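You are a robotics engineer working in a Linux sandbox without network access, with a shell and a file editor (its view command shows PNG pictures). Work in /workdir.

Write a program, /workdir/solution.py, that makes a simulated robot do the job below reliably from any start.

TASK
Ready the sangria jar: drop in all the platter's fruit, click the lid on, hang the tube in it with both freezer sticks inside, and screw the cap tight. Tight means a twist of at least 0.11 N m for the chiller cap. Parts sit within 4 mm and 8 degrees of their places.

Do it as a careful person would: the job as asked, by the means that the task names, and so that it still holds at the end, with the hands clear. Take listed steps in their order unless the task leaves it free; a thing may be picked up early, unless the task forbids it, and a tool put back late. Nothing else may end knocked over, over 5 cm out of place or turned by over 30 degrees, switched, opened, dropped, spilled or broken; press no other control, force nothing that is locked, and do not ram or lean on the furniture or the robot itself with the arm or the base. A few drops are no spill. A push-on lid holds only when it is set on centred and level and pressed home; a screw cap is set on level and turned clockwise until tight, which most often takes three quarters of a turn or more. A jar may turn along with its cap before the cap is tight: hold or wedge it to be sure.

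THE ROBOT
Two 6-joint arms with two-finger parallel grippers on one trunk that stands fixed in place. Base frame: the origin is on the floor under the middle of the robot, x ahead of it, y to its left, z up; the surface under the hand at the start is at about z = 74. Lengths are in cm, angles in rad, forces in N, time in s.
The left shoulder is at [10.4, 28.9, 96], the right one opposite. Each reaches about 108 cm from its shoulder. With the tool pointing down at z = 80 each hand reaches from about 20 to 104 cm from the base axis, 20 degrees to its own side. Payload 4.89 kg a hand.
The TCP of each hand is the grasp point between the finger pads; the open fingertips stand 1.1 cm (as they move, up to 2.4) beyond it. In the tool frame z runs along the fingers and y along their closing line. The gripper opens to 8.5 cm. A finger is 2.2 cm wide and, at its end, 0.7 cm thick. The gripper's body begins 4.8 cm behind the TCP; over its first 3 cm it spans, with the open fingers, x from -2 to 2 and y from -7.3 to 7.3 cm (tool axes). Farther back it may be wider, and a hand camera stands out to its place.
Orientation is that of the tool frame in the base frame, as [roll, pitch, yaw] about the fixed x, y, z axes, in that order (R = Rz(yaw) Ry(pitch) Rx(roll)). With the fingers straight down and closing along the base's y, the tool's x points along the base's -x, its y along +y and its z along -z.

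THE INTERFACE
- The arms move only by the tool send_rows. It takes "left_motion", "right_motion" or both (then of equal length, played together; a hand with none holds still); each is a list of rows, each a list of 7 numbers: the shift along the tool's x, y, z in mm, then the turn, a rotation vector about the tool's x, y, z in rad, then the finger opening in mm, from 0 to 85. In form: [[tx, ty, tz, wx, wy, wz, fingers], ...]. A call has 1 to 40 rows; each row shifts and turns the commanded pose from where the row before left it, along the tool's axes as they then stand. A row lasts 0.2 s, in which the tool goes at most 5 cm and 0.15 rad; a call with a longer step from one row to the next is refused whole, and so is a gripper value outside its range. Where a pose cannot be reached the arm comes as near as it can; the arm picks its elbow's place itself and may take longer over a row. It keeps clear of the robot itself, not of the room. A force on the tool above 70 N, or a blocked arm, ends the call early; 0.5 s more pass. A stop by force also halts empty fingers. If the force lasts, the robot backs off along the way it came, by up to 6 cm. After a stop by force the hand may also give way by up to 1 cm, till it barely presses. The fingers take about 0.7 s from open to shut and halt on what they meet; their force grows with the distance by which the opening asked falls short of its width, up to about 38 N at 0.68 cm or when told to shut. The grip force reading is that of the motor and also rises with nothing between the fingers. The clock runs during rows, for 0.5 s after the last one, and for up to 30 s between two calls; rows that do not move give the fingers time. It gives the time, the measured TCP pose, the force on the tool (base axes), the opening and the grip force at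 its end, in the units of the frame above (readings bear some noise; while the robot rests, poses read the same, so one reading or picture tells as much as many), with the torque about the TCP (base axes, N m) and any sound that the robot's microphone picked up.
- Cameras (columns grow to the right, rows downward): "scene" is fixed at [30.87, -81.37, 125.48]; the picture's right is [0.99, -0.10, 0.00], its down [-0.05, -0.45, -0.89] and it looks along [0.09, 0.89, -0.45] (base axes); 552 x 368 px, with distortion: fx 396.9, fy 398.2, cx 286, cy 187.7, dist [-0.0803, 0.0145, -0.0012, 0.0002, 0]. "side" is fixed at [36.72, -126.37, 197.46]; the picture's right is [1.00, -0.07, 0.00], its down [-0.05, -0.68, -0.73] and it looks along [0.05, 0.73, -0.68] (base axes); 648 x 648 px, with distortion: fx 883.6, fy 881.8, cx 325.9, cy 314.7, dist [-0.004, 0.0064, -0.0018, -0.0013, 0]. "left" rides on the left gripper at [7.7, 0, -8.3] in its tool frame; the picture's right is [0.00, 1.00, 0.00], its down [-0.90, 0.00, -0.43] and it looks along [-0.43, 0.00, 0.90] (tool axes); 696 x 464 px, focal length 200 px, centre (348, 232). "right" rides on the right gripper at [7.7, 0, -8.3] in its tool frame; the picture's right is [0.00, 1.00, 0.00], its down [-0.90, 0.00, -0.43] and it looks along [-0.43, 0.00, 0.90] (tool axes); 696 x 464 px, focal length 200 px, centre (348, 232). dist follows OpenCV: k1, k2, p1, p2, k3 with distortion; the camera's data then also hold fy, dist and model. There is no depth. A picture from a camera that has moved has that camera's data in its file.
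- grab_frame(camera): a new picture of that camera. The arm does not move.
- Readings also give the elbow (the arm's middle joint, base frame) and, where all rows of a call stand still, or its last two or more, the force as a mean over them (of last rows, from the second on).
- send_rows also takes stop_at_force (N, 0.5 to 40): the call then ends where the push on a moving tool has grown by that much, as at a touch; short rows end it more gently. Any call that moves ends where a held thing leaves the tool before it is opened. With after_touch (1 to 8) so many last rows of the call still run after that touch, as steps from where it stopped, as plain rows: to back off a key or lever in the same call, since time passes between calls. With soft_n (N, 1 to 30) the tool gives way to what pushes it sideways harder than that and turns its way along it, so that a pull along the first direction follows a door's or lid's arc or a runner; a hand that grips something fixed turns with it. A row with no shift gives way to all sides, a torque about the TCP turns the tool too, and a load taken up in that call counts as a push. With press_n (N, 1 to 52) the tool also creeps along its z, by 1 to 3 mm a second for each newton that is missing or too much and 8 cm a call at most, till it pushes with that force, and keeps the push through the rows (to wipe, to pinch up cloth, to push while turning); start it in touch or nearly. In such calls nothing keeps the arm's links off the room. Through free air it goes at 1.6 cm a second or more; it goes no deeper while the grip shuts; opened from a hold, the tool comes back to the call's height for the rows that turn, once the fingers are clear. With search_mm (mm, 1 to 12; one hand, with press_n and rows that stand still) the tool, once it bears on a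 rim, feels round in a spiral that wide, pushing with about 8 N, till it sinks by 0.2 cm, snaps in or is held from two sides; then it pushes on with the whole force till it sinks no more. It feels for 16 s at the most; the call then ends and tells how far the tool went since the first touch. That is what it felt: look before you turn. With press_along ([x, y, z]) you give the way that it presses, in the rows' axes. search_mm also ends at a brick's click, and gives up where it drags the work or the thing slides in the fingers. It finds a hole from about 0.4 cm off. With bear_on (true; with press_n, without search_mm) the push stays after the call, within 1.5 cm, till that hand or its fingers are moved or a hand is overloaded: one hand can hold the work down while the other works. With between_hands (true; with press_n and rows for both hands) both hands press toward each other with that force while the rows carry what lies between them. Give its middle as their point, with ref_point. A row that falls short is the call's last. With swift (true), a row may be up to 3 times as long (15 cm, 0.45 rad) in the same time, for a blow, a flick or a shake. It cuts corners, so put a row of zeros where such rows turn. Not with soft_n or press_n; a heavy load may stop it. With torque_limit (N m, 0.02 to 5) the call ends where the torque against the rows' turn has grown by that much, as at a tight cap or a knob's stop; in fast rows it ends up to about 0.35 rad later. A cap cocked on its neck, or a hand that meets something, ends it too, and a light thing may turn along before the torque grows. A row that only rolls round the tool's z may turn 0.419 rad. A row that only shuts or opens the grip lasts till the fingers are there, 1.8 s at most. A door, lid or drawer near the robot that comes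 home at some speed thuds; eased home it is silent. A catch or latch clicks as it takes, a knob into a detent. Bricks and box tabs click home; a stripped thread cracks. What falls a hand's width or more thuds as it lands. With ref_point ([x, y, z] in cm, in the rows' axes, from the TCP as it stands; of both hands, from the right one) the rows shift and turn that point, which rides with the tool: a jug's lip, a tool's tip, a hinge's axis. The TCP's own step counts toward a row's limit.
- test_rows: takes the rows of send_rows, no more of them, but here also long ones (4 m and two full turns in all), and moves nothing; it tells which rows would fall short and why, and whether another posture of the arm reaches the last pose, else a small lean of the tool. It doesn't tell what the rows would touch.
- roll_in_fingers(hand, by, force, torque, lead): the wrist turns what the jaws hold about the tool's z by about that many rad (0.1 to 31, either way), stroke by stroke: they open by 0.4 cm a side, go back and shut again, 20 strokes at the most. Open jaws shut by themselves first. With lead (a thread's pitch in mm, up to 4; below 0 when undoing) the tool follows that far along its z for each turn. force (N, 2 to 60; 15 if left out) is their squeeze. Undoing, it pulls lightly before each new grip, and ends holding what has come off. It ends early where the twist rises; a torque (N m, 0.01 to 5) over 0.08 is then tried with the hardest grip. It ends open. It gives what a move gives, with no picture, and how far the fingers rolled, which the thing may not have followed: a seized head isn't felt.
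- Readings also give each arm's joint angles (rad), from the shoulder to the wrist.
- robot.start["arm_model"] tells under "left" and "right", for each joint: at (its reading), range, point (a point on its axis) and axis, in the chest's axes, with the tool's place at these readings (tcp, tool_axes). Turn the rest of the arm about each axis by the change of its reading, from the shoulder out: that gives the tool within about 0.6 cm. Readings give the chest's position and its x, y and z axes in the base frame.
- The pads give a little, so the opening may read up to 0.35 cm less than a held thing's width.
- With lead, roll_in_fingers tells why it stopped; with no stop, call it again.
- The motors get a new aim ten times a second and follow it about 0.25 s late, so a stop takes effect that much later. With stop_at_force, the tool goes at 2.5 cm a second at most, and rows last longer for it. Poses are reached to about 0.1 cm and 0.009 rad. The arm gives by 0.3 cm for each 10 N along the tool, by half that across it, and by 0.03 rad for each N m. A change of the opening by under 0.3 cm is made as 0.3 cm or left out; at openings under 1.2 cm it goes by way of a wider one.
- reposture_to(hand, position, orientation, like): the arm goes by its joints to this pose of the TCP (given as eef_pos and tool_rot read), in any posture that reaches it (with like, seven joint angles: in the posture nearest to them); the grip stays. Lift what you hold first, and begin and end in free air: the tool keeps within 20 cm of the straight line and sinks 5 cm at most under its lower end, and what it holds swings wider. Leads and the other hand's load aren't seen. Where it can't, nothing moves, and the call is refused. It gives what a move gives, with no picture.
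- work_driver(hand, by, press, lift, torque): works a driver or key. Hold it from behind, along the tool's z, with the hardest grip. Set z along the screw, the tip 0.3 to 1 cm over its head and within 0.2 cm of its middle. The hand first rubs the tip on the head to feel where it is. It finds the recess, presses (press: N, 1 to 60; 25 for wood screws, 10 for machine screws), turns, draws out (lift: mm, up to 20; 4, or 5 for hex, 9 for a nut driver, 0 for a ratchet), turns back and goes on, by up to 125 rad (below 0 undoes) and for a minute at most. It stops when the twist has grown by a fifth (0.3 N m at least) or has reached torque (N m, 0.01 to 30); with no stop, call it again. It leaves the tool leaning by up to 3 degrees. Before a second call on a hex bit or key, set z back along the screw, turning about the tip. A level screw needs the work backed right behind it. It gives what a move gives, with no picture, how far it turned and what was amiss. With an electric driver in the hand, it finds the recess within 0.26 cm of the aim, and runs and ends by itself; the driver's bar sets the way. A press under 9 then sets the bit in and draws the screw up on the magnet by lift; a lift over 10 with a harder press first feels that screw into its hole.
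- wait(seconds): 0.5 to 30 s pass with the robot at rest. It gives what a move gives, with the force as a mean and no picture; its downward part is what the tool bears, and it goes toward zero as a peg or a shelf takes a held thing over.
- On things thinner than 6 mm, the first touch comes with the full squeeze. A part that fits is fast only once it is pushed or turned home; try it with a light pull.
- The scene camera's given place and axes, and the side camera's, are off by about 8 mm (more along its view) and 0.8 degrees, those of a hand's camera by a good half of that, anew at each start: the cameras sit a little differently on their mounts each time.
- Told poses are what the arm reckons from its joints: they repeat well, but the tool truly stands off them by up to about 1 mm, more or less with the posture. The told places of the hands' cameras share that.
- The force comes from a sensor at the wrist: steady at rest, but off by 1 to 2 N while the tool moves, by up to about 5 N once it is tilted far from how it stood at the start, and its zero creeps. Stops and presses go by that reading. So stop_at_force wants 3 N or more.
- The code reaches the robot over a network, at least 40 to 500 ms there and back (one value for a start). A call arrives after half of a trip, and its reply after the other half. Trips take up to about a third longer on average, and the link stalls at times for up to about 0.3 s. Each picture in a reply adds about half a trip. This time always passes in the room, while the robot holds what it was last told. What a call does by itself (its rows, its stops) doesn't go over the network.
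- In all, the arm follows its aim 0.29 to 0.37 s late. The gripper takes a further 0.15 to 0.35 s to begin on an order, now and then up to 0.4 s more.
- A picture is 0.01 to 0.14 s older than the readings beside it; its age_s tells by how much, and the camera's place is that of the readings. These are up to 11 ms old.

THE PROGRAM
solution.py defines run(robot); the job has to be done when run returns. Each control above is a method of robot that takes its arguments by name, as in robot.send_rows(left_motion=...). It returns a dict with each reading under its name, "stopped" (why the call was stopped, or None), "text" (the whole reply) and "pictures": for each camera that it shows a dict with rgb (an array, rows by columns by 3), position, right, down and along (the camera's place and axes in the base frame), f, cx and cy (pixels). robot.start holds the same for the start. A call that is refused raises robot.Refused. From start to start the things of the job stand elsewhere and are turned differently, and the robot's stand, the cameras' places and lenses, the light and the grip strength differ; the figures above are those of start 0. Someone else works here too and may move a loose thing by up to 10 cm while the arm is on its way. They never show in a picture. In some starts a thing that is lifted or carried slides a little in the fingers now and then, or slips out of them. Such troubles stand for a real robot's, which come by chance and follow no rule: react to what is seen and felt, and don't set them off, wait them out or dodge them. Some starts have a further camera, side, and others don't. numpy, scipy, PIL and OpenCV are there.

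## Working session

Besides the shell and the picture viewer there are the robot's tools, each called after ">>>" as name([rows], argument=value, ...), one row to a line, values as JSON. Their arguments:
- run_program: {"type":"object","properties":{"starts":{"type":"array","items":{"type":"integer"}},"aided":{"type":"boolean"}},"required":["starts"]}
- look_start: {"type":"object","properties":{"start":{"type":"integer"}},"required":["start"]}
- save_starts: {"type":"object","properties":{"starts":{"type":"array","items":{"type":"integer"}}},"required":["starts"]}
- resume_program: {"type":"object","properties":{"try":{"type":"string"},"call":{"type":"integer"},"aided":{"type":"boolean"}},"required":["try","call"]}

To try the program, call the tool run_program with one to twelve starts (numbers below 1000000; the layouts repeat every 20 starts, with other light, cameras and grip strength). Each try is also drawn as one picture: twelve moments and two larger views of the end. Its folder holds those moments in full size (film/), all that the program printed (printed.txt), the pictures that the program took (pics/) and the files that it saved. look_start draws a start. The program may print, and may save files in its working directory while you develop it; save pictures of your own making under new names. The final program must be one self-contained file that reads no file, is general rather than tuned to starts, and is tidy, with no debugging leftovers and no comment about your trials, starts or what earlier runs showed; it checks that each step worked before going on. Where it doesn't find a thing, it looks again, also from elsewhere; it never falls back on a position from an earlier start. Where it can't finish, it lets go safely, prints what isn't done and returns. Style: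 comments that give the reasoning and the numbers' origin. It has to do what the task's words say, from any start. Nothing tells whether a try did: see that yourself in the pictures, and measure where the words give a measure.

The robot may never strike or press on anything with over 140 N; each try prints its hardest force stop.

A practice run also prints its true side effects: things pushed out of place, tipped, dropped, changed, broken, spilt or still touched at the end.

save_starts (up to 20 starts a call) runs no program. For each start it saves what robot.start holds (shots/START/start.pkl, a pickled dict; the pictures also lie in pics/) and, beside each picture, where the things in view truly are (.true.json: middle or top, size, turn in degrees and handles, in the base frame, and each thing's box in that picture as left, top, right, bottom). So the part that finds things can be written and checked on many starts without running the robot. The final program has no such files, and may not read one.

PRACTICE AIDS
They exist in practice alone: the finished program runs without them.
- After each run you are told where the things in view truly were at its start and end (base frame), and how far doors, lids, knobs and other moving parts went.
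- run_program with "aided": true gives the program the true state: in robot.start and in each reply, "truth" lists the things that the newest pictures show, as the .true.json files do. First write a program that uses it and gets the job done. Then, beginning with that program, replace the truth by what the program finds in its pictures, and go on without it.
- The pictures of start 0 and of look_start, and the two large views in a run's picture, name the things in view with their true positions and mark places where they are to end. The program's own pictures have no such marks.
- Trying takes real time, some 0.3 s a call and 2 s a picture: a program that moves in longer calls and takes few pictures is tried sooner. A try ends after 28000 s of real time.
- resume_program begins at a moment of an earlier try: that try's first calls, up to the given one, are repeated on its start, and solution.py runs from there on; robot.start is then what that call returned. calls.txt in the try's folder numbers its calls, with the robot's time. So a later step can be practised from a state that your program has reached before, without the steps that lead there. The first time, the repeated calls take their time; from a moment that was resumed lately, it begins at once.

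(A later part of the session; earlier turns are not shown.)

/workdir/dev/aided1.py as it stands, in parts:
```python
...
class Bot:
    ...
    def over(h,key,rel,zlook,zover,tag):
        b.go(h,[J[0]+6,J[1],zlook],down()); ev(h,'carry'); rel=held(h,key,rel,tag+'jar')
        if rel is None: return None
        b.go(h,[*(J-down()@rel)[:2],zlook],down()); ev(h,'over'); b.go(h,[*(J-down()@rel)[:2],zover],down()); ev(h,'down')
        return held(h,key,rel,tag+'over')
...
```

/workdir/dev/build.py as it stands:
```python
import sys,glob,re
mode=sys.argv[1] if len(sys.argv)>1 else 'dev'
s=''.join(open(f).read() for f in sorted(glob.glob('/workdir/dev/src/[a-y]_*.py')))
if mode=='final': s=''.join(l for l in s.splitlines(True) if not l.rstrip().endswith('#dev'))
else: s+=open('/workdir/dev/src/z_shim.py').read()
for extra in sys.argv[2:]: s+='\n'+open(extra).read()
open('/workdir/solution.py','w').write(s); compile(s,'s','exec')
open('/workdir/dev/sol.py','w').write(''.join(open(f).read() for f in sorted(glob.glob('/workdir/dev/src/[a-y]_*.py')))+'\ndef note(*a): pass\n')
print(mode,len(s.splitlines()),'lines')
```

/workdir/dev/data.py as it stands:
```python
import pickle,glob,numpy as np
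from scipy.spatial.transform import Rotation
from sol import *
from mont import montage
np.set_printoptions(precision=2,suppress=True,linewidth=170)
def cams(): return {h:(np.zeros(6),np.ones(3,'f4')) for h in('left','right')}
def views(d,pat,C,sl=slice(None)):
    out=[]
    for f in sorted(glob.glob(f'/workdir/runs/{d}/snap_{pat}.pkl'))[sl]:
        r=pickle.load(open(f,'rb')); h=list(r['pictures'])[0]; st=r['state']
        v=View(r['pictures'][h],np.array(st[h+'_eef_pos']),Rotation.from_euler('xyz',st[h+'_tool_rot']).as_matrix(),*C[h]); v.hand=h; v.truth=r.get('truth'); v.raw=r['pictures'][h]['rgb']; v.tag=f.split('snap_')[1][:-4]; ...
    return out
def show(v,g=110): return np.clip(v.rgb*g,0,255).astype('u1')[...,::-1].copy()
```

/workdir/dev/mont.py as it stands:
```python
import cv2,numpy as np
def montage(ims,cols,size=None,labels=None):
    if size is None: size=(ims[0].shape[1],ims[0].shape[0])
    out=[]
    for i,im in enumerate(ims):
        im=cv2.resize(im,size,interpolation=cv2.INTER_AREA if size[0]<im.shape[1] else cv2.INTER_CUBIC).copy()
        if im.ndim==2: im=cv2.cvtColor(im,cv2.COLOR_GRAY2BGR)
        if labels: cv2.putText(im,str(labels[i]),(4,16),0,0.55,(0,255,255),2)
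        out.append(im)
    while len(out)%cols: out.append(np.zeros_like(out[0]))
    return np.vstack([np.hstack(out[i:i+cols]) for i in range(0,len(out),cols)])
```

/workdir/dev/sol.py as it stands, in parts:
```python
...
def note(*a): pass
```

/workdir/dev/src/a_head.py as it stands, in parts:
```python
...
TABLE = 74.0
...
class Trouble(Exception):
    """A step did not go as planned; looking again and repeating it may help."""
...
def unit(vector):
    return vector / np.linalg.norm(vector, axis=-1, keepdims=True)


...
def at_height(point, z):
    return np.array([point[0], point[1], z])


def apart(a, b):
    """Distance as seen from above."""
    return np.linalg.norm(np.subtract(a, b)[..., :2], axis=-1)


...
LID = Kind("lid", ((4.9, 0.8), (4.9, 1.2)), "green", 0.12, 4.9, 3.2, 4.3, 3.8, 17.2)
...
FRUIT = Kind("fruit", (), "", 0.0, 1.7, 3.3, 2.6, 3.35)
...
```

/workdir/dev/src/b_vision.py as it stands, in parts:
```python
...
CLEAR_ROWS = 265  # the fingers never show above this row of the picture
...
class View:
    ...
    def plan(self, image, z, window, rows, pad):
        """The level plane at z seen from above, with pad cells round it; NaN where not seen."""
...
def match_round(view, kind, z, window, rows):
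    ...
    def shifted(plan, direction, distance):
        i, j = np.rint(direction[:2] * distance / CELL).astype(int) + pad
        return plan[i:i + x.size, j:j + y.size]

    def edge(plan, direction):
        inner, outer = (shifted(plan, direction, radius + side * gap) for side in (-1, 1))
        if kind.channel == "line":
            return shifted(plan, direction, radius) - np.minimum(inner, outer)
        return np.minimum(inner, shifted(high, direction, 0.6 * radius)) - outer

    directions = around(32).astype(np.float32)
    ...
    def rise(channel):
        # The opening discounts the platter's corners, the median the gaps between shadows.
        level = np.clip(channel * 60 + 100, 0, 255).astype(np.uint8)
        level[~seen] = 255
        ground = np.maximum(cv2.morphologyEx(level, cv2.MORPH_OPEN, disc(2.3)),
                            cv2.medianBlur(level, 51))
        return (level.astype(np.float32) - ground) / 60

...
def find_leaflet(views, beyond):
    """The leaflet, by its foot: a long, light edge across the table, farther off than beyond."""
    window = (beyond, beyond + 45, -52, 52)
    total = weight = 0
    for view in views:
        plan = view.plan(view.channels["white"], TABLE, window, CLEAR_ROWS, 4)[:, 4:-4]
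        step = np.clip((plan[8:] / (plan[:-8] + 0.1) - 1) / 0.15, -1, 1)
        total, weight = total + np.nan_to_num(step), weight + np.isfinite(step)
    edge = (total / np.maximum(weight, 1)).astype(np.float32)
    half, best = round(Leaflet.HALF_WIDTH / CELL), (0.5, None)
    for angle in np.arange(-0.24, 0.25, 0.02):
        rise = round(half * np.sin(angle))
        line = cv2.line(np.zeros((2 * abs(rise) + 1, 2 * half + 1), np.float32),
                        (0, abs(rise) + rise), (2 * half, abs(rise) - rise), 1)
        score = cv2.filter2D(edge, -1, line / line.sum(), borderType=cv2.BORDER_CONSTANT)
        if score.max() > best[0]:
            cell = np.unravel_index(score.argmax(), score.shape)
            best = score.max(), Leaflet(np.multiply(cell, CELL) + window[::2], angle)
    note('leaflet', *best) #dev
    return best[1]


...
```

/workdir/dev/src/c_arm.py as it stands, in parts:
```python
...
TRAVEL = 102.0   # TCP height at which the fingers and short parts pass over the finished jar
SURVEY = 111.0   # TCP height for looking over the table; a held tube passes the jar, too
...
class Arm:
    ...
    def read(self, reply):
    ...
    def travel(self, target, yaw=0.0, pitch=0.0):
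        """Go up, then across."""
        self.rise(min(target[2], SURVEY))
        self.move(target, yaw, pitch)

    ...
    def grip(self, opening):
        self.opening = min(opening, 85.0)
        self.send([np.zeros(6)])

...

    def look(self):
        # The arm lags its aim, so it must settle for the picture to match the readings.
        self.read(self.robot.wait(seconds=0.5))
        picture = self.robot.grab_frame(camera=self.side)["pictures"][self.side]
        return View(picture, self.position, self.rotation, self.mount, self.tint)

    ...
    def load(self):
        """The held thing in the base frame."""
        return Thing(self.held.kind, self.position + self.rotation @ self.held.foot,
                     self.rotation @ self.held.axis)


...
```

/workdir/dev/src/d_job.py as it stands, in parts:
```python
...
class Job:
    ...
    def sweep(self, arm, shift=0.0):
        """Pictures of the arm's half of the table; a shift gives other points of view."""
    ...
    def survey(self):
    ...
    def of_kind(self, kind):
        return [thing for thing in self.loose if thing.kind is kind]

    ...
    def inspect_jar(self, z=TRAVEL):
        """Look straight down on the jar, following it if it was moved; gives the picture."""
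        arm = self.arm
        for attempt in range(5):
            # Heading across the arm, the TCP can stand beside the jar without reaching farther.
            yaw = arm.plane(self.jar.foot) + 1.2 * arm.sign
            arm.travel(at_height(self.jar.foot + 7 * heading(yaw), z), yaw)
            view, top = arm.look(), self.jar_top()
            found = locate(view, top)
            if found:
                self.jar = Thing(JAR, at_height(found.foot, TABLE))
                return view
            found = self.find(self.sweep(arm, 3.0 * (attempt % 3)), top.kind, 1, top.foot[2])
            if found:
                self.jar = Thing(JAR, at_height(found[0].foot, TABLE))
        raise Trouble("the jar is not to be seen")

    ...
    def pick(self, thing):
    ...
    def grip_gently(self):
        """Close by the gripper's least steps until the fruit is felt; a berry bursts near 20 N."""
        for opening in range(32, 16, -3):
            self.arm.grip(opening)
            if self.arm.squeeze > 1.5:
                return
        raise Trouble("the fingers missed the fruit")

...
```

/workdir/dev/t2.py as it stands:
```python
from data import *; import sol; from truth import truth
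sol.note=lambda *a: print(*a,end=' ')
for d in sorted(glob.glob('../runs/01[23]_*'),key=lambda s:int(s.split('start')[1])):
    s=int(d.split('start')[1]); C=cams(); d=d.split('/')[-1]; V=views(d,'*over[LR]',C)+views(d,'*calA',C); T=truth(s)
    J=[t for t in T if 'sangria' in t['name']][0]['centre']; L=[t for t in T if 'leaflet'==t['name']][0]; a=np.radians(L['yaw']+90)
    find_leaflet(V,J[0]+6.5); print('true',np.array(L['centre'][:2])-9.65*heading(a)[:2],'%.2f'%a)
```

```bash
cd /workdir/runs; grep "grip_gently\|pick.rise\|release\|grip plan" 014_start14/log.txt | sed 's/\[-*3\.[^]]*\]//; s/ F \[.*M [-0-9.]*//' | awk '{$2="";$3="";print}' | grep -v "w 3.2" | cut -c1-110 | tail -42; grep -h " w " 01[23]*/log.txt | grep "ora\|app\|ber" | awk '{printf "%s %s %s | ", $2,$4,$5} NR%8==0 {print ""}'
```

```text
279   pick.grip_gently.grip l [48.07, 31.4, 77.26] w 2.97 0.30
280   pick.grip_gently.grip l [48.07, 31.4, 77.27] w 2.84 7.30
282   pick.rise.move l [48.16, 31.34, 102.06] w 2.79 6.50
295   drop_in.release.grip l [50.23, 12.46, 92.48] w 3.56 0.10 thud
300   fruit (1.36 1.50 -0.54)
316   pick.grip_gently.grip l [41.25, 30.34, 77.33] w 2.97 0.10
318   pick.grip_gently.grip l [41.25, 30.34, 77.35] w 2.84 5.20
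321   pick.rise.move l [41.36, 30.32, 101.98] w 2.84 4.50
332   drop_in.release.grip l [48.04, 13.25, 92.29] w 3.63 0.00 thud
337   fruit (1.38 1.50 0.04)
353   pick.grip_gently.grip l [46.85, 37.86, 77.35] w 2.97 0.40
355   pick.grip_gently.grip l [46.84, 37.86, 77.37] w 2.84 5.10
357   pick.rise.move l [46.8, 37.8, 101.99] w 2.84 4.50
367   drop_in.release.grip l [49.98, 14.28, 92.34] w 3.63 0.00
372   fruit (1.06 1.50 1.58)
388   pick.grip_gently.grip l [40.15, 37.38, 77.35] w 3.17 0.20
390   pick.grip_gently.grip l [40.15, 37.38, 77.35] w 2.84 0.00
392   pick.grip_gently.grip l [40.15, 37.38, 77.35] w 2.68 2.70
394   pick.rise.move l [40.02, 37.43, 101.95] w 2.68 2.30
407   drop_in.release.grip l [49.3, 12.13, 92.44] w 3.43 0.00 thud
412   fruit (1.39 1.50 0.03)
428   pick.grip_gently.grip l [53.74, 38.91, 77.32] w 2.93 0.00
430   pick.grip_gently.grip l [53.74, 38.91, 77.34] w 2.60 26.90
431   pick.rise.move l [53.8, 38.94, 80.99] w 2.55 0.10 STOP stopped in row 2 (left hand): the held thing left
485   fruit (1.56 1.46 0.04)
500   pick.grip_gently.grip l [53.73, 39.27, 77.32] w 3.17 0.00
501   pick.grip_gently.grip l [53.73, 39.27, 77.32] w 2.88 0.00
503   pick.grip_gently.grip l [53.73, 39.27, 77.33] w 2.73 3.90
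505   pick.rise.move l [53.77, 39.3, 102.01] w 2.73 3.60
517   drop_in.release.grip l [48.35, 14.08, 92.41] w 3.48 0.00 thud
522   fruit (1.46 1.50 -0.13)
537   pick.grip_gently.grip l [39.08, 43.19, 77.38] w 3.19 0.00
538   pick.grip_gently.grip l [39.08, 43.19, 77.37] w 2.88 0.00
540   pick.grip_gently.grip l [39.08, 43.19, 77.38] w 2.73 3.20
542   pick.rise.move l [39.23, 43.18, 102.01] w 2.73 3.50
553   drop_in.release.grip l [50.47, 13.41, 92.39] w 3.48 0.10 thud
558   fruit (1.45 1.50 0.50)
573   pick.grip_gently.grip l [52.14, 46.33, 77.32] w 3.19 0.00
575   pick.grip_gently.grip l [52.14, 46.33, 77.33] w 2.97 1.00
576   pick.grip_gently.grip l [52.14, 46.33, 77.34] w 2.79 6.00
578   pick.rise.move l [52.14, 46.25, 101.98] w 2.79 6.20
588   drop_in.release.grip l [48.56, 12.35, 92.43] w 3.61 0.10 thud
ora 2.57 6.4 | ora 2.59 7.1 | ora 2.57 6.9 | app 2.64 9.0 | app 2.64 10.4 | ber 2.81 3.8 | ber 2.83 4.8 | ber 2.83 2.5 | 
ora 2.56 8.0 | ora 2.56 7.8 | ora 2.56 7.4 | app 2.64 11.6 | app 2.64 11.2 | ber 2.83 2.8 | ber 2.83 3.9 | ber 2.71 1.4 | 
ora 2.56 8.2 | ora 2.56 8.5 | ora 2.56 8.8 | app 2.65 10.6 | app 2.65 11.3 | ber 2.88 3.7 | ber 2.96 1.1 | ber 2.83 5.9 | 
ora 2.6 6.4 | ora 2.6 5.8 | ora 2.6 5.5 | app 2.65 8.7 | app 2.65 7.9 | ber 2.83 2.1 | ber 2.88 2.2 | ber 2.81 3.0 | 
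ora 2.56 9.6 | ora 2.56 8.6 | ora 2.56 8.4 | app 2.64 12.1 | app 2.64 12.1 | ber 2.8 2.7 | ber 2.85 3.0 | ber 2.85 3.4 | 
ora 2.55 12.6 | ora 2.55 12.1 | ora 2.55 10.1 | app 2.62 17.4 | app 2.62 15.7 | ber 2.83 5.5 | ber 2.8 3.2 | ber 2.83 5.1 | 
ora 2.56 6.7 | ora 2.56 7.0 | ora 2.56 7.2 | app 2.64 10.9 | app 2.64 10.2 | ber 2.8 3.8 | ber 2.84 4.4 | ber 2.88 4.6 | 
ora 2.57 9.5 | ora 2.57 8.8 | ora 2.57 8.8 | app 2.64 12.7 | app 2.64 14.0 | ber 2.81 2.7 | ber 2.81 2.4 | ber 2.84 4.5 | 
ora 2.55 7.4 | ora 2.55 7.9 | ora 2.55 8.9 | app 2.63 11.4 | app 2.63 12.7 | ber 2.8 3.5 | ber 2.8 5.0 | ber 2.83 5.2 | 
ora 2.56 7.5 | ora 2.56 7.0 | ora 2.56 7.6 | app 2.64 9.5 | app 2.64 10.0 | ber 2.79 2.1 | ber 2.89 3.7 | ber 2.79 2.8 | 
ora 2.6 4.8 | ora 2.6 4.7 | ora 2.6 5.0 | app 2.65 6.6 | app 2.65 7.3 | ber 2.88 2.7 | ber 2.84 1.3 | ber 2.88 3.2 | 
ora 2.55 7.4 | ora 2.55 7.2 | ora 2.55 7.6 | app 2.65 10.0 | app 2.65 10.2 | ber 2.83 2.5 | ber 2.83 3.5 | ber 2.96 0.1 | 
ora 2.59 4.7 | ora 2.59 5.9 | ora 2.59 6.1 | app 2.62 6.5 | app 2.62 6.6 | ber 2.83 2.4 | ber 2.87 2.7 | ber 2.83 3.3 | 
```

```bash
cd /workdir/dev; cat > t1.py <<'E'
from data import *
ims=[]; MM=pickle.load(open('mounts.pkl','rb'))
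for d in('012_start3','012_start6','013_start8'):
    C=cams(); s=int(d.split('start')[1])
    for h in C: C[h][0][:]=MM[s][h]
    for v in views(d,'*over[LR]',C):
        ims.append(np.clip(np.nan_to_num(v.plan(v.rgb,74,(55,85,-45,45),330,0))*110,0,255).astype('u1')[...,::-1].copy())
cv2.imwrite('a.png',montage(ims,2))
E
python t1.py
```

```text
(no output)
```

View /workdir/dev/a.png

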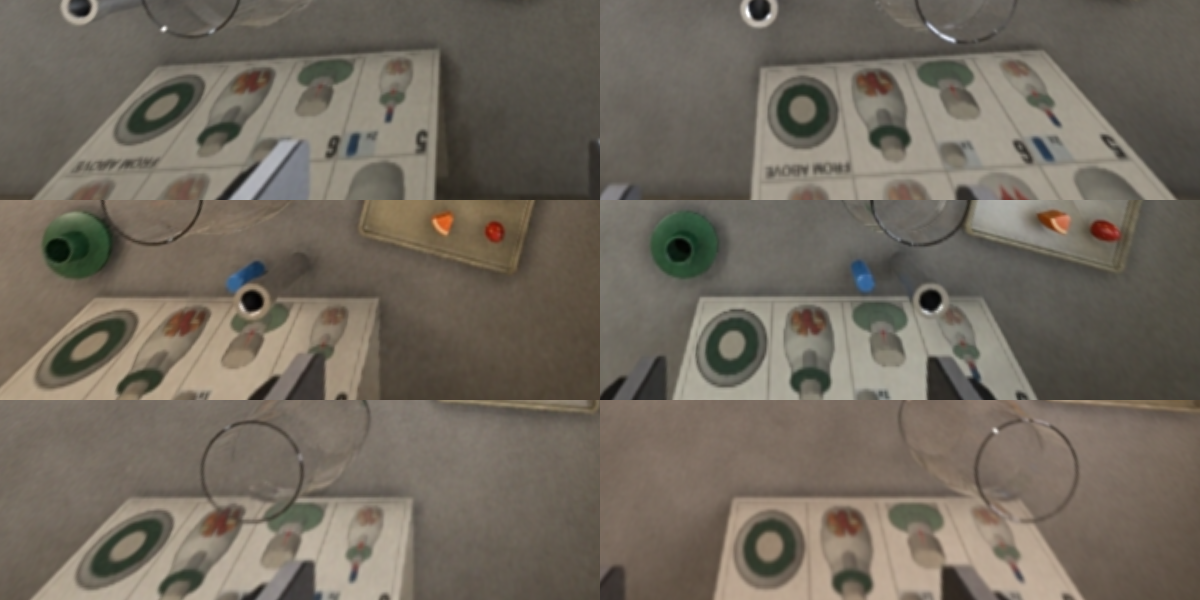

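```bash
cd /workdir/dev; cat > ed.py <<'E'
def sub(f,a,b,n=1):
    f='/workdir/dev/src/'+f; s=open(f).read(); assert s.count(a)>=1,(f,a); assert n is None or s.count(a)==n,(s.count(a),a); open(f,'w').write(s.replace(a,b))
def cut(f,a,b,new):
    f='/workdir/dev/src/'+f; s=open(f).read(); i=s.index(a); j=s.index(b,i) if b else len(s); open(f,'w').write(s[:i]+new+s[j:])
E
python - <<'E'
from ed import *
cut('b_vision.py','        plan = view.plan(view.channels["white"], TABLE','    edge = (total','''        plan = view.plan(view.channels["white"], TABLE, window, CLEAR_ROWS, 3)[:, 3:-3]
        step = np.clip((plan[6:] / (plan[:-6] + 1e-3) - 1) / 0.2, 0, 1)
        total = total + cv2.dilate(np.nan_to_num(step), np.ones((5, 1))) * np.isfinite(step)
        weight = weight + np.isfinite(step)
''')
cut('d_job.py','        for opening in range(32, 16, -3):','        raise Trouble("the fingers missed the fruit")','''        arm = self.arm
        for opening in range(32, 16, -3):
            arm.grip(opening)
            arm.settle()  # the motor's force also shows while the fingers move
            if arm.squeeze > 1.5:
                return
''')
sub('c_arm.py','''        # The arm lags its aim, so it must settle for the picture to match the readings.
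        self.read(self.robot.wait(seconds=0.5))
''','''        self.settle()  # or the picture would not match the readings
''')
sub('c_arm.py','''    def look(self):''','''    def settle(self):
        self.read(self.robot.wait(seconds=0.5))

    def look(self):''')
E
python build.py; sed -i "s/L=\[t for t in T if 'leaflet'==t\['name'\]\]\[0\]/L=[t for t in V[0].truth+V[1].truth+T if 'leaflet' in t['name'] and t['centre'][1]>-30][0]/" t2.py; python t2.py | sed 's/np.float64//; s/Leaflet(middle=array//'
```

```text
dev 984 lines
leaflet 0.9752706 ([74.25,  8.45]), angle=(-1.1102230246251565e-16)) true [73.85  8.37] -0.02
leaflet 0.99144006 ([64.3 , -2.95]), angle=(-0.04000000000000009)) true [64.06 -3.19] -0.05
leaflet 0.8720806 ([64.25, -0.7 ]), angle=(0.07999999999999985)) true [63.47 -0.07] 0.07
leaflet 0.9872946 ([ 69.55, -13.15]), angle=(0.019999999999999907)) true [ 69.65 -12.87] 0.02
leaflet 0.99181235 ([65.1 , -5.65]), angle=(0.019999999999999907)) true [64.65 -5.57] 0.02
leaflet 0.9046023 ([69.4 , -9.25]), angle=(-1.1102230246251565e-16)) true [69.25 -9.  ] 0.00
leaflet 0.98960644 ([ 74.3, -10.9]), angle=(-0.0200000000000001)) true [ 73.95 -10.83] -0.02
leaflet 0.813991 ([69.5 , -4.15]), angle=(-0.0200000000000001)) true [69.25 -4.  ] 0.00
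leaflet 0.929838 ([ 72.95, -17.65]), angle=(-0.08000000000000007)) true [ 72.89 -17.36] -0.09
leaflet 0.9690133 ([ 68.75, -10.  ]), angle=(-0.04000000000000009)) true [ 68.56 -10.19] -0.05Traceback (most recent call last):
  File "/workdir/dev/t2.py", line 5, in <module>
    J=[t for t in T if 'sangria' in t['name']][0]['centre']; L=[t for t in V[0].truth+V[1].truth+T if 'leaflet' in t['name'] and t['centre'][1]>-30][0]; a=np.radians(L['yaw']+90)
                                                               ~~~~~~~~~~~~~~~~~~~~~~~~~~~~~~~~~~~~~~~~~~~~~~~~~~~~~~~~~~~~~~~~~~~~~~~~~~~~~~~~~~~~~^^^
IndexError: list index out of range
```

>>> run_program(starts=[14])

```text
start 14: the program ran to its end; ended at 1022 s after 666 calls; force stops 0; side effects: none; picture: runs/015_start14/film.png
truly, at the start (base frame, cm): sangria jar middle [49.3, 13.3, 83.0], turned 86.0 degrees; orange chunk middle [38.9, 43.2, 75.7], turned -126.0 degrees; orange chunk middle [48.2, 31.5, 75.7], turned 116.0 degrees; orange chunk middle [53.5, 38.9, 75.7], turned -115.0 degrees; apple chunk middle [40.2, 37.3, 75.7], turned 92.0 degrees; apple chunk middle [45.8, 44.6, 75.7], turned 75.0 degrees; small strawberry middle [41.4, 30.3, 75.9], turned -155.0 degrees; small strawberry middle [46.9, 37.8, 75.9], turned -85.0 degrees; small strawberry middle [52.2, 46.3, 75.9], turned 54.0 degrees; chiller tube middle [55.2, -19.4, 79.3], turned 69.0 degrees; freezer stick middle [28.7, 23.8, 76.4], turned -96.0 degrees; freezer stick middle [28.6, -23.1, 76.4], turned 45.0 degrees; jar lid middle [38.2, -3.4, 75.6], turned 52.0 degrees; chiller cap middle [35.5, -16.4, 75.4], turned -17.0 degrees; leaflet middle [72.7, -6.0, 87.3], turned -89.0 degrees; fruit platter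 middle [46.8, 38.1, 74.7], turned -83.0 degrees
truly, at the end (base frame, cm): sangria jar middle [49.3, 13.3, 83.0], turned 88.0 degrees; orange chunk middle [48.5, 12.6, 76.1], turned 177.0 degrees; apple chunk middle [49.1, 16.3, 75.8], turned -117.0 degrees; apple chunk middle [51.0, 13.5, 77.0], turned 22.0 degrees; small strawberry middle [45.9, 14.4, 76.1], turned -64.0 degrees; small strawberry middle [53.3, 13.4, 76.1], turned -135.0 degrees; small strawberry middle [45.3, 11.7, 76.3], turned 137.0 degrees; chiller tube middle [49.4, 13.3, 90.5], turned 43.0 degrees; freezer stick middle [49.5, 13.4, 92.8], turned -52.0 degrees; freezer stick middle [49.3, 13.3, 88.0], turned 15.0 degrees; jar lid middle [49.3, 13.3, 92.8], turned 104.0 degrees; chiller cap middle [49.3, 13.3, 94.7], turned 27.0 degrees; spritzer glass middle [33.5, -47.5, 78.2], turned -90.0 degrees; spritzer glass middle [44.5, -47.5, 78.2], turned -90.0 degrees; spritzer glass middle [33.5, -58.0, 78.2], turned -90.0 degrees; spritzer glass middle [44.5, -58.0, 78.2], turned -90.0 degrees
trying again: the jar is not to be seen
trying again: the cap is not to be seen
trying again: the cap is not to be seen
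trying again: the cap is not to be seen
trying again: the cap is not to be seen
Traceback (most recent call last):
  File "solution.py", line 983, in run
    try: _run(Spy(robot))
         ~~~~^^^^^^^^^^^^
  File "solution.py", line 948, in run
    job.install(CAP, job.put_cap)
    ~~~~~~~~~~~^^^^^^^^^^^^^^^^^^
  File "solution.py", line 937, in install
    raise Trouble(f"the {kind.name} could not be put in")
<run_path>.Trouble: the cap could not be put in
```

```bash
cd /workdir/runs/015_start14; grep -v "  > \|locate\|grip plan fruit" log.txt | cut -c1-260 | head -48; echo; awk '/insert cap/{f=1} f' log.txt | head -36 | cut -c1-200
```

```text
22 find jar (0.49 [49.1  12.95 74.  ]) (0.41 [65.45 -6.55 74.  ])
40 find jar (0.64 [49.7 12.8 74. ]) (0.41 [64.85 -7.   74.  ])
40 leaflet 0.99 Leaflet(middle=array([63.  , -6.25]), angle=np.float64(-1.1102230246251565e-16))
40 find lid (1.00 [38.3 -3.7 74. ])
40 find tube (1.00 [ 55.1 -19.6  74. ]) (0.50 [49.85 27.5  74.  ])
40 find freezer stick (0.98 [ 28.55 -23.2   74.  ]) (0.98 [28.85 23.45 74.  ]) (0.34 [49.55 34.7  74.  ])
40 find cap (0.94 [ 35.3 -16.6  74. ]) (0.39 [52.85 29.9  74.  ])
61 calibrated [ 0.14  0.22 -0.23] [-0.05  0.1  -0.04] [6 7 4 3 4 5] [0.25 0.41] 29
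84 find jar (0.89 [49.55 13.55 74.  ]) (0.38 [42.35 26.9  74.  ])
84 find lid (1.00 [38.75 -3.1  74.  ])
84 find tube (1.00 [ 55.55 -18.85  74.  ]) (0.53 [44.75 34.25 74.  ])
84 find freezer stick (1.00 [ 29.15 -22.75  74.  ]) (1.00 [29.3 23.9 74. ]) (0.36 [ 29.9 -19.9  74. ])
84 find cap (0.98 [ 35.9  -15.85  74.  ]) (0.42 [45.65 28.55 74.  ])
106 calibrated [ 0.19 -0.01 -0.52] [ 0.33 -0.14 -0.2 ] [9 6 2 2 4 3] [0.12 0.24] 26
106 leaflet 0.99 Leaflet(middle=array([63.15, -6.1 ]), angle=np.float64(0.019999999999999907))
106 find lid (1.00 [38.15 -3.4  74.  ])
106 find tube (1.00 [ 55.25 -19.3   74.  ]) (0.53 [44.   34.25 74.  ])
106 find freezer stick (0.99 [28.55 23.9  74.  ]) (0.99 [ 28.4  -23.05  74.  ])
106 find cap (0.96 [ 35.3 -16.3  74. ]) (0.42 [44.9 28.4 74. ])
106 find fruit (1.00 [ 55.4 -47.8  74. ]) (1.00 [53.6 38.9 74. ]) (1.00 [38.9 43.1 74. ]) (1.00 [52.1 46.1 74. ]) (1.00 [48.2 31.4 74. ]) (1.00 [41.3 30.2 74. ]) (1.00 [46.85 37.55 74.  ]) (0.93 [ 55.25 -45.55  74.  ]) (0.87 [40.1  36.65 74.  ]) (0.84 [45.8 44
126 find fruit (1.00 [53.64 38.85 74.  ]) (1.00 [48.24 31.35 74.  ]) (1.00 [41.49 30.45 74.  ]) (1.00 [52.14 46.2  74.  ]) (1.00 [39.09 43.05 74.  ]) (1.00 [46.89 37.8  74.  ]) (0.92 [45.69 44.7  74.  ]) (0.90 [39.99 37.35 74.  ]) (0.46 [47.04 33.3  74.  ]) (0
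465 find fruit
470 grip plan lid (-1.50 1.50 -0.00)
491 in hand lid 0.84 [ 0.03  0.   -0.07] [-0.29  0.    0.  ]
498 insert lid True 17.41 [-0.2, 0.3, 1.4]
501 lid press snap 91.05
512 grip plan tube (-1.50 1.50 -0.03)
531 in hand tube 1.00 [ 0.05  0.04 -0.01] [-0.28  0.    0.  ]
543 insert tube True 11.22 [0.0, 0.1, -0.3]
552 grip plan freezer stick (-1.50 1.50 0.01)
572 in hand freezer stick 0.82 [-0.03  0.05  0.07] [-0.48  0.    0.  ]
580 insert freezer stick False 19.19 [-0.2, -0.3, -0.7]
591 grip plan freezer stick (-1.50 1.50 0.02)
612 in hand freezer stick 0.74 [-0.01  0.04 -0.  ] [-0.09  0.   -0.  ]
620 insert freezer stick False 19.16 [0.2, -0.3, 0.2]
628 grip plan cap (-1.50 1.50 0.01)
651 in hand cap 0.49 [-0.07  0.02  0.02] [ 0.45  0.   -0.  ]
659 insert cap True 19.99 [1.3, 0.5, 0.7]
673 stroke None [49.28 13.31 97.16] -2.31 [0.03, 0.08, 0.05] [-1.7, 0.5, 10.3]
695 stroke None [49.35 13.31 96.99] -2.32 [0.0, 0.16, 0.03] [0.0, 3.7, 8.5]
718 stroke None [49.26 13.29 96.69] -2.32 [0.13, 0.4, 0.03] [-1.4, -1.7, 10.0]
734 stroke stopped in row 9 (left hand): the torque grew by the amount asked; the commanded pose is now the measured one [49.34 13.33 96.65] 0.96 [-0.06, 0.08, -0.22] [-0.4, 1.2, 0.7]
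759 find lid (0.52 [49.55 13.25 91.2 ])
784 find lid (0.52 [49.4  13.25 91.2 ])
808 find lid (0.49 [49.4  13.25 91.2 ])
830 find lid (0.57 [49.7 13.4 91.2])
854 find lid (0.52 [49.4  13.25 91.2 ])
854 PRINT trying again: the jar is not to be seen

659 insert cap True 19.99 [1.3, 0.5, 0.7]
660   > #415 put_cap.release.grip l [49.25, 13.29, 97.4] [3.138, -0.003, -2.255] w 6.64 0.00 F [0.8, -0.3, -0.3] M 0.01  
662   > #416 install.put_cap.move l [49.31, 13.32, 97.38] [3.136, -0.003, -1.458] w 6.64 0.10 F [0.1, 0.6, -0.2] M 0.02  
664   > #417 install.put_cap.grip l [49.3, 13.29, 97.4] [3.136, -0.002, -1.459] w 5.28 33.10 F [-2.5, 1.0, 0.2] M 0.01  
673   > #418 run.install.put_cap l [49.28, 13.31, 97.16] [3.138, 0.002, 0.832] w 5.28 32.90 F [-1.7, 0.5, 10.3] M 0.05  
673 stroke None [49.28 13.31 97.16] -2.31 [0.03, 0.08, 0.05] [-1.7, 0.5, 10.3]
674   > #419 install.put_cap.unload l [49.28, 13.31, 97.16] [3.138, 0.002, 0.832] w 5.28 32.80 F [0.3, -0.2, 0.4] M 0.05  
676   > #420 put_cap.release.grip l [49.28, 13.3, 97.16] [3.138, 0.002, 0.824] w 6.80 0.00 F [0.3, 0.0, 0.1] M 0.03  
683   > #421 install.put_cap.move l [49.38, 13.32, 97.22] [3.137, 0.003, -1.448] w 6.80 0.00 F [0.5, 0.1, 0.5] M 0.00  
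684   > #422 install.put_cap.move l [49.29, 13.38, 97.1] [-3.14, -0.002, -1.459] w 6.80 0.10 F [0.1, 0.3, 1.0] M 0.02  
685   > #423 install.put_cap.move l [49.24, 13.28, 97.22] [-3.14, -0.002, -1.459] w 6.80 0.20 F [0.5, 0.5, 0.5] M 0.01  
686   > #424 install.put_cap.grip l [49.28, 13.25, 97.23] [3.141, -0.002, -1.459] w 5.19 32.30 F [0.9, 0.5, 0.1] M 0.00  
695   > #425 run.install.put_cap l [49.35, 13.31, 96.99] [3.141, -0.001, 0.826] w 5.19 33.20 F [0.0, 3.7, 8.5] M 0.03  
695 stroke None [49.35 13.31 96.99] -2.32 [0.0, 0.16, 0.03] [0.0, 3.7, 8.5]
697   > #426 install.put_cap.unload l [49.35, 13.29, 97.0] [3.141, -0.004, 0.824] w 5.19 32.60 F [0.9, 3.0, 0.2] M 0.01  
698   > #427 put_cap.release.grip l [49.34, 13.29, 97.0] [3.141, -0.004, 0.824] w 6.71 0.00 F [0.1, 0.5, -0.4] M 0.00  
705   > #428 install.put_cap.move l [49.31, 13.27, 97.01] [3.141, 0.002, -1.454] w 6.71 0.00 F [-0.2, 0.1, 0.2] M 0.01  
706   > #429 install.put_cap.move l [49.3, 13.27, 97.01] [3.14, 0.002, -1.461] w 6.71 0.00 F [-0.1, 0.2, 0.3] M 0.00  
707   > #430 install.put_cap.move l [49.32, 13.35, 96.94] [-3.136, -0.002, -1.452] w 6.71 0.00 F [0.7, 0.3, 0.2] M 0.01  
709   > #431 install.put_cap.grip l [49.3, 13.34, 96.95] [-3.136, -0.004, -1.452] w 5.24 32.20 F [0.6, 0.6, 0.1] M 0.00  
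718   > #432 run.install.put_cap l [49.26, 13.29, 96.69] [3.14, 0.006, 0.825] w 5.19 32.30 F [-1.4, -1.7, 10.0] M 0.03  
718 stroke None [49.26 13.29 96.69] -2.32 [0.13, 0.4, 0.03] [-1.4, -1.7, 10.0]
719   > #433 install.put_cap.unload l [49.26, 13.31, 96.7] [3.14, 0.006, 0.825] w 5.19 32.00 F [-0.5, -2.3, 0.7] M 0.01  
720   > #434 put_cap.release.grip l [49.31, 13.37, 96.68] [3.14, 0.006, 0.825] w 6.71 0.00 F [1.0, 0.4, 0.7] M 0.01  
727   > #435 install.put_cap.move l [49.3, 13.36, 96.7] [-3.14, 0.004, -1.457] w 6.71 0.00 F [1.6, 0.3, 0.3] M 0.01  
728   > #436 install.put_cap.move l [49.35, 13.33, 96.71] [-3.136, -0.007, -1.459] w 6.71 0.00 F [0.8, -0.1, -0.5] M 0.00  
729   > #437 install.put_cap.move l [49.33, 13.33, 96.7] [-3.14, 0.004, -1.459] w 6.71 0.00 F [0.7, 0.0, 0.0] M 0.02  
731   > #438 install.put_cap.grip l [49.29, 13.32, 96.72] [-3.14, 0.004, -1.459] w 5.28 32.70 F [0.6, 0.1, 0.2] M 0.01  
734   > #439 run.install.put_cap l [49.34, 13.33, 96.65] [-3.141, 0.006, -2.185] w 5.28 32.40 F [-0.4, 1.2, 0.7] M -0.22  STOP stopped in row 9 (left hand): the torque grew by the amount asked; the co
734 stroke stopped in row 9 (left hand): the torque grew by the amount asked; the commanded pose is now the measured one [49.34 13.33 96.65] 0.96 [-0.06, 0.08, -0.22] [-0.4, 1.2, 0.7]
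735   > #440 install.put_cap.unload l [49.33, 13.35, 96.71] [3.141, 0.005, -2.178] w 5.28 32.10 F [0.4, 0.9, -9.9] M 0.01  
737   > #441 put_cap.release.grip l [49.3, 13.36, 96.72] [3.141, 0.005, -2.178] w 6.80 0.00 F [1.2, 0.4, 0.0] M 0.00  
738   > #442 travel.rise.move l [49.35, 13.36, 102.35] [3.141, 0.005, -2.178] w 6.80 0.00 F [-0.1, 0.5, -0.6] M 0.00  
739   > #443 inspect_jar.travel.move l [53.76, 18.71, 101.97] [-3.14, 0.0, -2.261] w 6.80 0.00 F [0.9, -0.2, 1.0] M 0.00  
740   > pic 89 inspect_jar
742   > #446 travel.rise.move l [53.77, 18.7, 111.05] [-3.14, 0.003, -2.26] w 6.80 0.10 F [0.7, 0.6, -0.7] M 0.01  
```

```bash
cd /workdir/dev; python - <<'E'
from ed import *
sub('b_vision.py','''        return np.minimum(inner, shifted(high, direction, 0.6 * radius)) - outer
''','''        if kind is not LID:  # the others are plain discs
            inner = np.minimum(inner, shifted(high, direction, 0.6 * radius))
        return inner - outer
''')
E
cat > x_drop.py <<'E'
def _run(robot):
    job = Job(robot); job.survey()
    rng = np.random.default_rng(int(job.jar.foot[0]*10))
    todo = [t for t in job.loose if t.kind is not FRUIT] + job.of_kind(FRUIT)[:3]
    for n, t in enumerate(todo):
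        try:
            p0 = t.foot.copy(); job.carry_height = lambda: 90.
            job.pick(t); arm = job.arm; z = max(TRAVEL, TABLE + 23.5 + t.kind.grip)
            if rng.random() < .5:
                tgt = at_height(arm.position, max(arm.position[2] + 2, z - rng.uniform(0, 8)))
            else:
                arm.rise(z); d = unit((job.jar.foot - p0) * [1, 1, 0]); tgt = arm.position + d * min(8, apart(p0, job.jar.foot) - 9)
            rows = arm.rows(tgt, arm.yaw, 0.0); arm.held = None
            rows = [[*map(float, r), float(arm.opening)] for r in rows]; rows[-1][6] = 80.; rows += [[0, 0, 0, 0, 0, 0, 80.]] * 3
            if len(rows) > 5: rows[-5][6] = 80.
            arm.opening = 80; arm.read(robot.send_rows(**{arm.side + '_motion': rows})); robot.wait(seconds=3)
            arm.rise(SURVEY); arm.travel(at_height(p0 + [6, 0, 0], SURVEY)); arm.settle(); tr = robot.grab_frame(camera=arm.side)['truth']
            c = [u for u in tr if t.kind.name.split()[-1] in u['name'] or t.kind is FRUIT and ('chunk' in u['name'] or 'straw' in u['name'])]
            u = min(c, key=lambda u: apart(u['centre'], tgt)) if c else None
            note('DROP', t.kind.name, 'from', tgt, u and (u['name'], u['centre'], 'moved', apart(u['centre'], tgt), 'tilt', u['tilt'], 'yaw', u['yaw'], u['foot_top_z']))
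            if u:
                def above(): arm.travel(at_height(np.add(u['centre'], [4, 0, 0]), TRAVEL)); arm.look()
                above()
        except Trouble as e: note('DROP fail', t.kind.name, e); job.arm.held = None; job.arm.grip(80); job.arm.rise()
    def after(): job.sweep(job.left); job.sweep(job.right)
    after()
E
python build.py dev x_drop.py
```

```text
dev 1013 lines
```

>>> run_program(starts=[15,16,17,18], aided=true)

```text
start 15: the program ran to its end; ended at 404 s after 269 calls; force stops 0; side effects: none; picture: runs/016_start15/film.png
truly, at the start (base frame, cm): sangria jar middle [44.2, -5.2, 83.0], turned -179.0 degrees; orange chunk middle [33.7, 29.6, 75.7], turned -142.0 degrees; orange chunk middle [39.5, 15.8, 75.7], turned 100.0 degrees; orange chunk middle [46.6, 21.5, 75.7], turned -131.0 degrees; apple chunk middle [33.4, 23.5, 75.7], turned 76.0 degrees; apple chunk middle [40.7, 29.1, 75.7], turned 60.0 degrees; small strawberry middle [32.6, 16.5, 75.9], turned -171.0 degrees; small strawberry middle [39.9, 22.2, 75.9], turned -101.0 degrees; small strawberry middle [47.4, 29.0, 75.9], turned 38.0 degrees; chiller tube middle [48.3, -33.5, 79.3], turned -22.0 degrees; freezer stick middle [42.3, -15.8, 76.4], turned 41.0 degrees; freezer stick middle [45.6, -25.6, 76.4], turned -78.0 degrees; jar lid middle [30.3, -11.8, 75.6], turned -171.0 degrees; chiller cap middle [38.2, -37.6, 75.4], turned 91.0 degrees; fruit platter middle [40.0, 22.5, 74.7], turned -98.0 degrees; leaflet middle [71.2, -18.5, 87.3], turned -82.0 degrees
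truly, at the end (base frame, cm): sangria jar middle [44.2, -5.2, 83.0], turned -179.0 degrees; orange chunk middle [37.4, 17.9, 75.7], turned -102.0 degrees; orange chunk middle [39.6, 15.7, 75.7], turned 97.0 degrees; orange chunk middle [47.6, 12.8, 75.5], turned 151.0 degrees; apple chunk middle [33.4, 23.5, 75.7], turned 76.0 degrees; apple chunk middle [40.7, 29.1, 75.7], turned 60.0 degrees; small strawberry middle [32.6, 16.5, 75.9], turned -171.0 degrees; small strawberry middle [39.9, 22.2, 75.9], turned -101.0 degrees; small strawberry middle [47.3, 28.8, 75.9], turned 52.0 degrees; chiller tube middle [53.3, -24.5, 75.9], turned -72.0 degrees; freezer stick middle [42.3, -15.8, 76.4], turned 41.0 degrees; freezer stick middle [44.9, -15.5, 76.4], turned -98.0 degrees; jar lid middle [30.4, -11.1, 75.6], turned -165.0 degrees; chiller cap middle [38.6, -39.0, 75.4], turned 93.0 degrees; fruit platter middle [40.0, 22.5, 74.7], turned -98.0 degrees; leaflet middle [71.3, -18.5, 87.3], turned -82.0 degrees

start 16: the program ran to its end; ended at 429 s after 274 calls; force stops 0; side effects: none; picture: runs/016_start16/film.png
truly, at the start (base frame, cm): sangria jar middle [52.9, 1.1, 83.0], turned 116.0 degrees; orange chunk middle [33.1, 31.5, 75.7], turned -138.0 degrees; orange chunk middle [39.8, 18.1, 75.7], turned 105.0 degrees; orange chunk middle [46.5, 24.4, 75.7], turned -127.0 degrees; apple chunk middle [33.2, 25.4, 75.7], turned 80.0 degrees; apple chunk middle [40.1, 31.5, 75.7], turned 64.0 degrees; small strawberry middle [32.9, 18.4, 75.9], turned -167.0 degrees; small strawberry middle [39.8, 24.6, 75.9], turned -97.0 degrees; small strawberry middle [46.8, 31.9, 75.9], turned 42.0 degrees; chiller tube middle [30.5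, -6.5, 79.3], turned -151.0 degrees; freezer stick middle [28.6, -31.3, 76.4], turned -73.0 degrees; freezer stick middle [33.5, -29.6, 76.4], turned 108.0 degrees; jar lid middle [37.6, -18.1, 75.6], turned -167.0 degrees; chiller cap middle [49.1, -25.6, 75.4], turned -11.0 degrees; leaflet middle [74.6, -6.6, 87.3], turned -89.0 degrees; fruit platter middle [39.8, 24.9, 74.7], turned -94.0 degrees
truly, at the end (base frame, cm): sangria jar middle [52.9, 1.1, 83.0], turned 116.0 degrees; orange chunk middle [33.1, 31.5, 75.7], turned -138.0 degrees; orange chunk middle [30.7, -12.4, 75.2], turned 132.0 degrees; orange chunk middle [45.3, 14.5, 75.8], turned -97.0 degrees; apple chunk middle [33.2, 25.4, 75.7], turned 80.0 degrees; apple chunk middle [40.1, 31.5, 75.7], turned 64.0 degrees; small strawberry middle [32.9, 18.4, 75.9], turned -167.0 degrees; small strawberry middle [39.8, 24.6, 75.9], turned -97.0 degrees; small strawberry middle [46.5, 34.3, 76.0], turned 8.0 degrees; chiller tube middle [30.6, -6.6, 79.3], turned -149.0 degrees; freezer stick middle [28.6, -31.3, 76.4], turned -73.0 degrees; freezer stick middle [25.5, -52.5, 75.2], turned 158.0 degrees; jar lid middle [37.9, -18.7, 75.6], turned -160.0 degrees; chiller cap middle [36.1, -52.4, 76.6], turned 65.0 degrees; fruit platter middle [39.8, 24.9, 74.7], turned -94.0 degrees; leaflet middle [74.6, -6.6, 87.3], turned -89.0 degrees

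start 17: the program ran to its end; ended at 443 s after 239 calls; force stops 0; side effects: none; picture: runs/016_start17/film.png
truly, at the start (base frame, cm): sangria jar middle [39.3, 9.9, 83.0], turned 65.0 degrees; orange chunk middle [33.4, 44.8, 75.7], turned -143.0 degrees; orange chunk middle [39.0, 30.8, 75.7], turned 99.0 degrees; orange chunk middle [46.2, 36.5, 75.7], turned -132.0 degrees; apple chunk middle [33.0, 38.7, 75.7], turned 75.0 degrees; apple chunk middle [40.4, 44.2, 75.7], turned 59.0 degrees; small strawberry middle [32.1, 31.7, 75.9], turned -172.0 degrees; small strawberry middle [39.5, 37.3, 75.9], turned -102.0 degrees; small strawberry middle [47.1, 43.9, 75.9], turned 37.0 degrees; chiller tube middle [41.2, -18.1, 79.3], turned -91.0 degrees; freezer stick middle [54.3, -7.4, 76.4], turned -87.0 degrees; freezer stick middle [48.6, -6.3, 76.4], turned -133.0 degrees; jar lid middle [35.7, -6.8, 75.6], turned -91.0 degrees; chiller cap middle [55.0, -21.0, 75.4], turned 63.0 degrees; fruit platter middle [39.6, 37.6, 74.7], turned -99.0 degrees; leaflet middle [73.2, 9.3, 87.3], turned -89.0 degrees
truly, at the end (base frame, cm): sangria jar middle [39.3, 9.9, 83.0], turned 65.0 degrees; orange chunk middle [35.8, 33.9, 75.7], turned -98.0 degrees; orange chunk middle [39.0, 30.8, 75.7], turned 99.0 degrees; orange chunk middle [46.6, 33.2, 75.8], turned 148.0 degrees; apple chunk middle [33.0, 38.7, 75.7], turned 75.0 degrees; apple chunk middle [40.4, 44.2, 75.7], turned 59.0 degrees; small strawberry middle [32.1, 31.7, 75.9], turned -172.0 degrees; small strawberry middle [39.5, 37.3, 75.9], turned -102.0 degrees; small strawberry middle [47.1, 43.9, 75.9], turned 37.0 degrees; chiller tube middle [43.0, 0.8, 75.9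], turned 114.0 degrees; freezer stick middle [57.4, -7.8, 75.2], turned -97.0 degrees; freezer stick middle [43.9, -20.0, 75.2], turned -118.0 degrees; jar lid middle [34.3, -1.2, 75.6], turned 80.0 degrees; chiller cap middle [51.9, -15.2, 75.4], turned 63.0 degrees; fruit platter middle [39.6, 37.6, 74.7], turned -99.0 degrees; leaflet middle [73.2, 9.3, 87.3], turned -89.0 degrees

start 18: the program ran to its end; ended at 458 s after 282 calls; force stops 0; side effects: none; picture: runs/016_start18/film.png
truly, at the start (base frame, cm): sangria jar middle [50.8, 3.8, 83.0], turned -77.0 degrees; orange chunk middle [40.3, 34.9, 75.7], turned -142.0 degrees; orange chunk middle [46.0, 21.0, 75.7], turned 100.0 degrees; orange chunk middle [53.1, 26.7, 75.7], turned -131.0 degrees; apple chunk middle [40.0, 28.9, 75.7], turned 76.0 degrees; apple chunk middle [47.3, 34.4, 75.7], turned 59.0 degrees; small strawberry middle [39.1, 21.9, 75.9], turned -172.0 degrees; small strawberry middle [46.5, 27.5, 75.9], turned -102.0 degrees; small strawberry middle [54.0, 34.2, 75.9], turned 37.0 degrees; chiller tube middle [33.2, 9.6, 79.3], turned -122.0 degrees; freezer stick middle [46.5, -17.8, 76.4], turned 51.0 degrees; freezer stick middle [59.9, -21.0, 76.4], turned 6.0 degrees; jar lid middle [33.6, -8.2, 75.6], turned 130.0 degrees; chiller cap middle [30.5, -23.7, 75.4], turned 57.0 degrees; leaflet middle [73.9, -10.4, 87.3], turned -90.0 degrees; fruit platter middle [46.5, 27.8, 74.7], turned -99.0 degrees
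truly, at the end (base frame, cm): sangria jar middle [50.8, 3.7, 83.0], turned -77.0 degrees; orange chunk middle [40.9, 33.3, 75.7], turned -123.0 degrees; orange chunk middle [53.8, 11.7, 75.2], turned -56.0 degrees; orange chunk middle [55.2, 25.1, 75.8], turned -89.0 degrees; apple chunk middle [40.0, 28.9, 75.7], turned 76.0 degrees; apple chunk middle [47.3, 34.4, 75.7], turned 59.0 degrees; small strawberry middle [39.1, 21.9, 75.9], turned -172.0 degrees; small strawberry middle [46.5, 27.5, 75.9], turned -102.0 degrees; small strawberry middle [54.0, 34.2, 75.9], turned 37.0 degrees; chiller tube middle [38.5, 10.5, 75.9], turned 90.0 degrees; freezer stick middle [29.4, -13.9, 75.2], turned 77.0 degrees; freezer stick middle [59.7, -21.0, 76.4], turned 17.0 degrees; jar lid middle [39.7, -3.2, 75.6], turned 130.0 degrees; chiller cap middle [35.5, -17.3, 75.4], turned 55.0 degrees; fruit platter middle [46.5, 27.8, 74.7], turned -99.0 degrees; leaflet middle [73.9, -10.4, 87.3], turned -90.0 degrees
```

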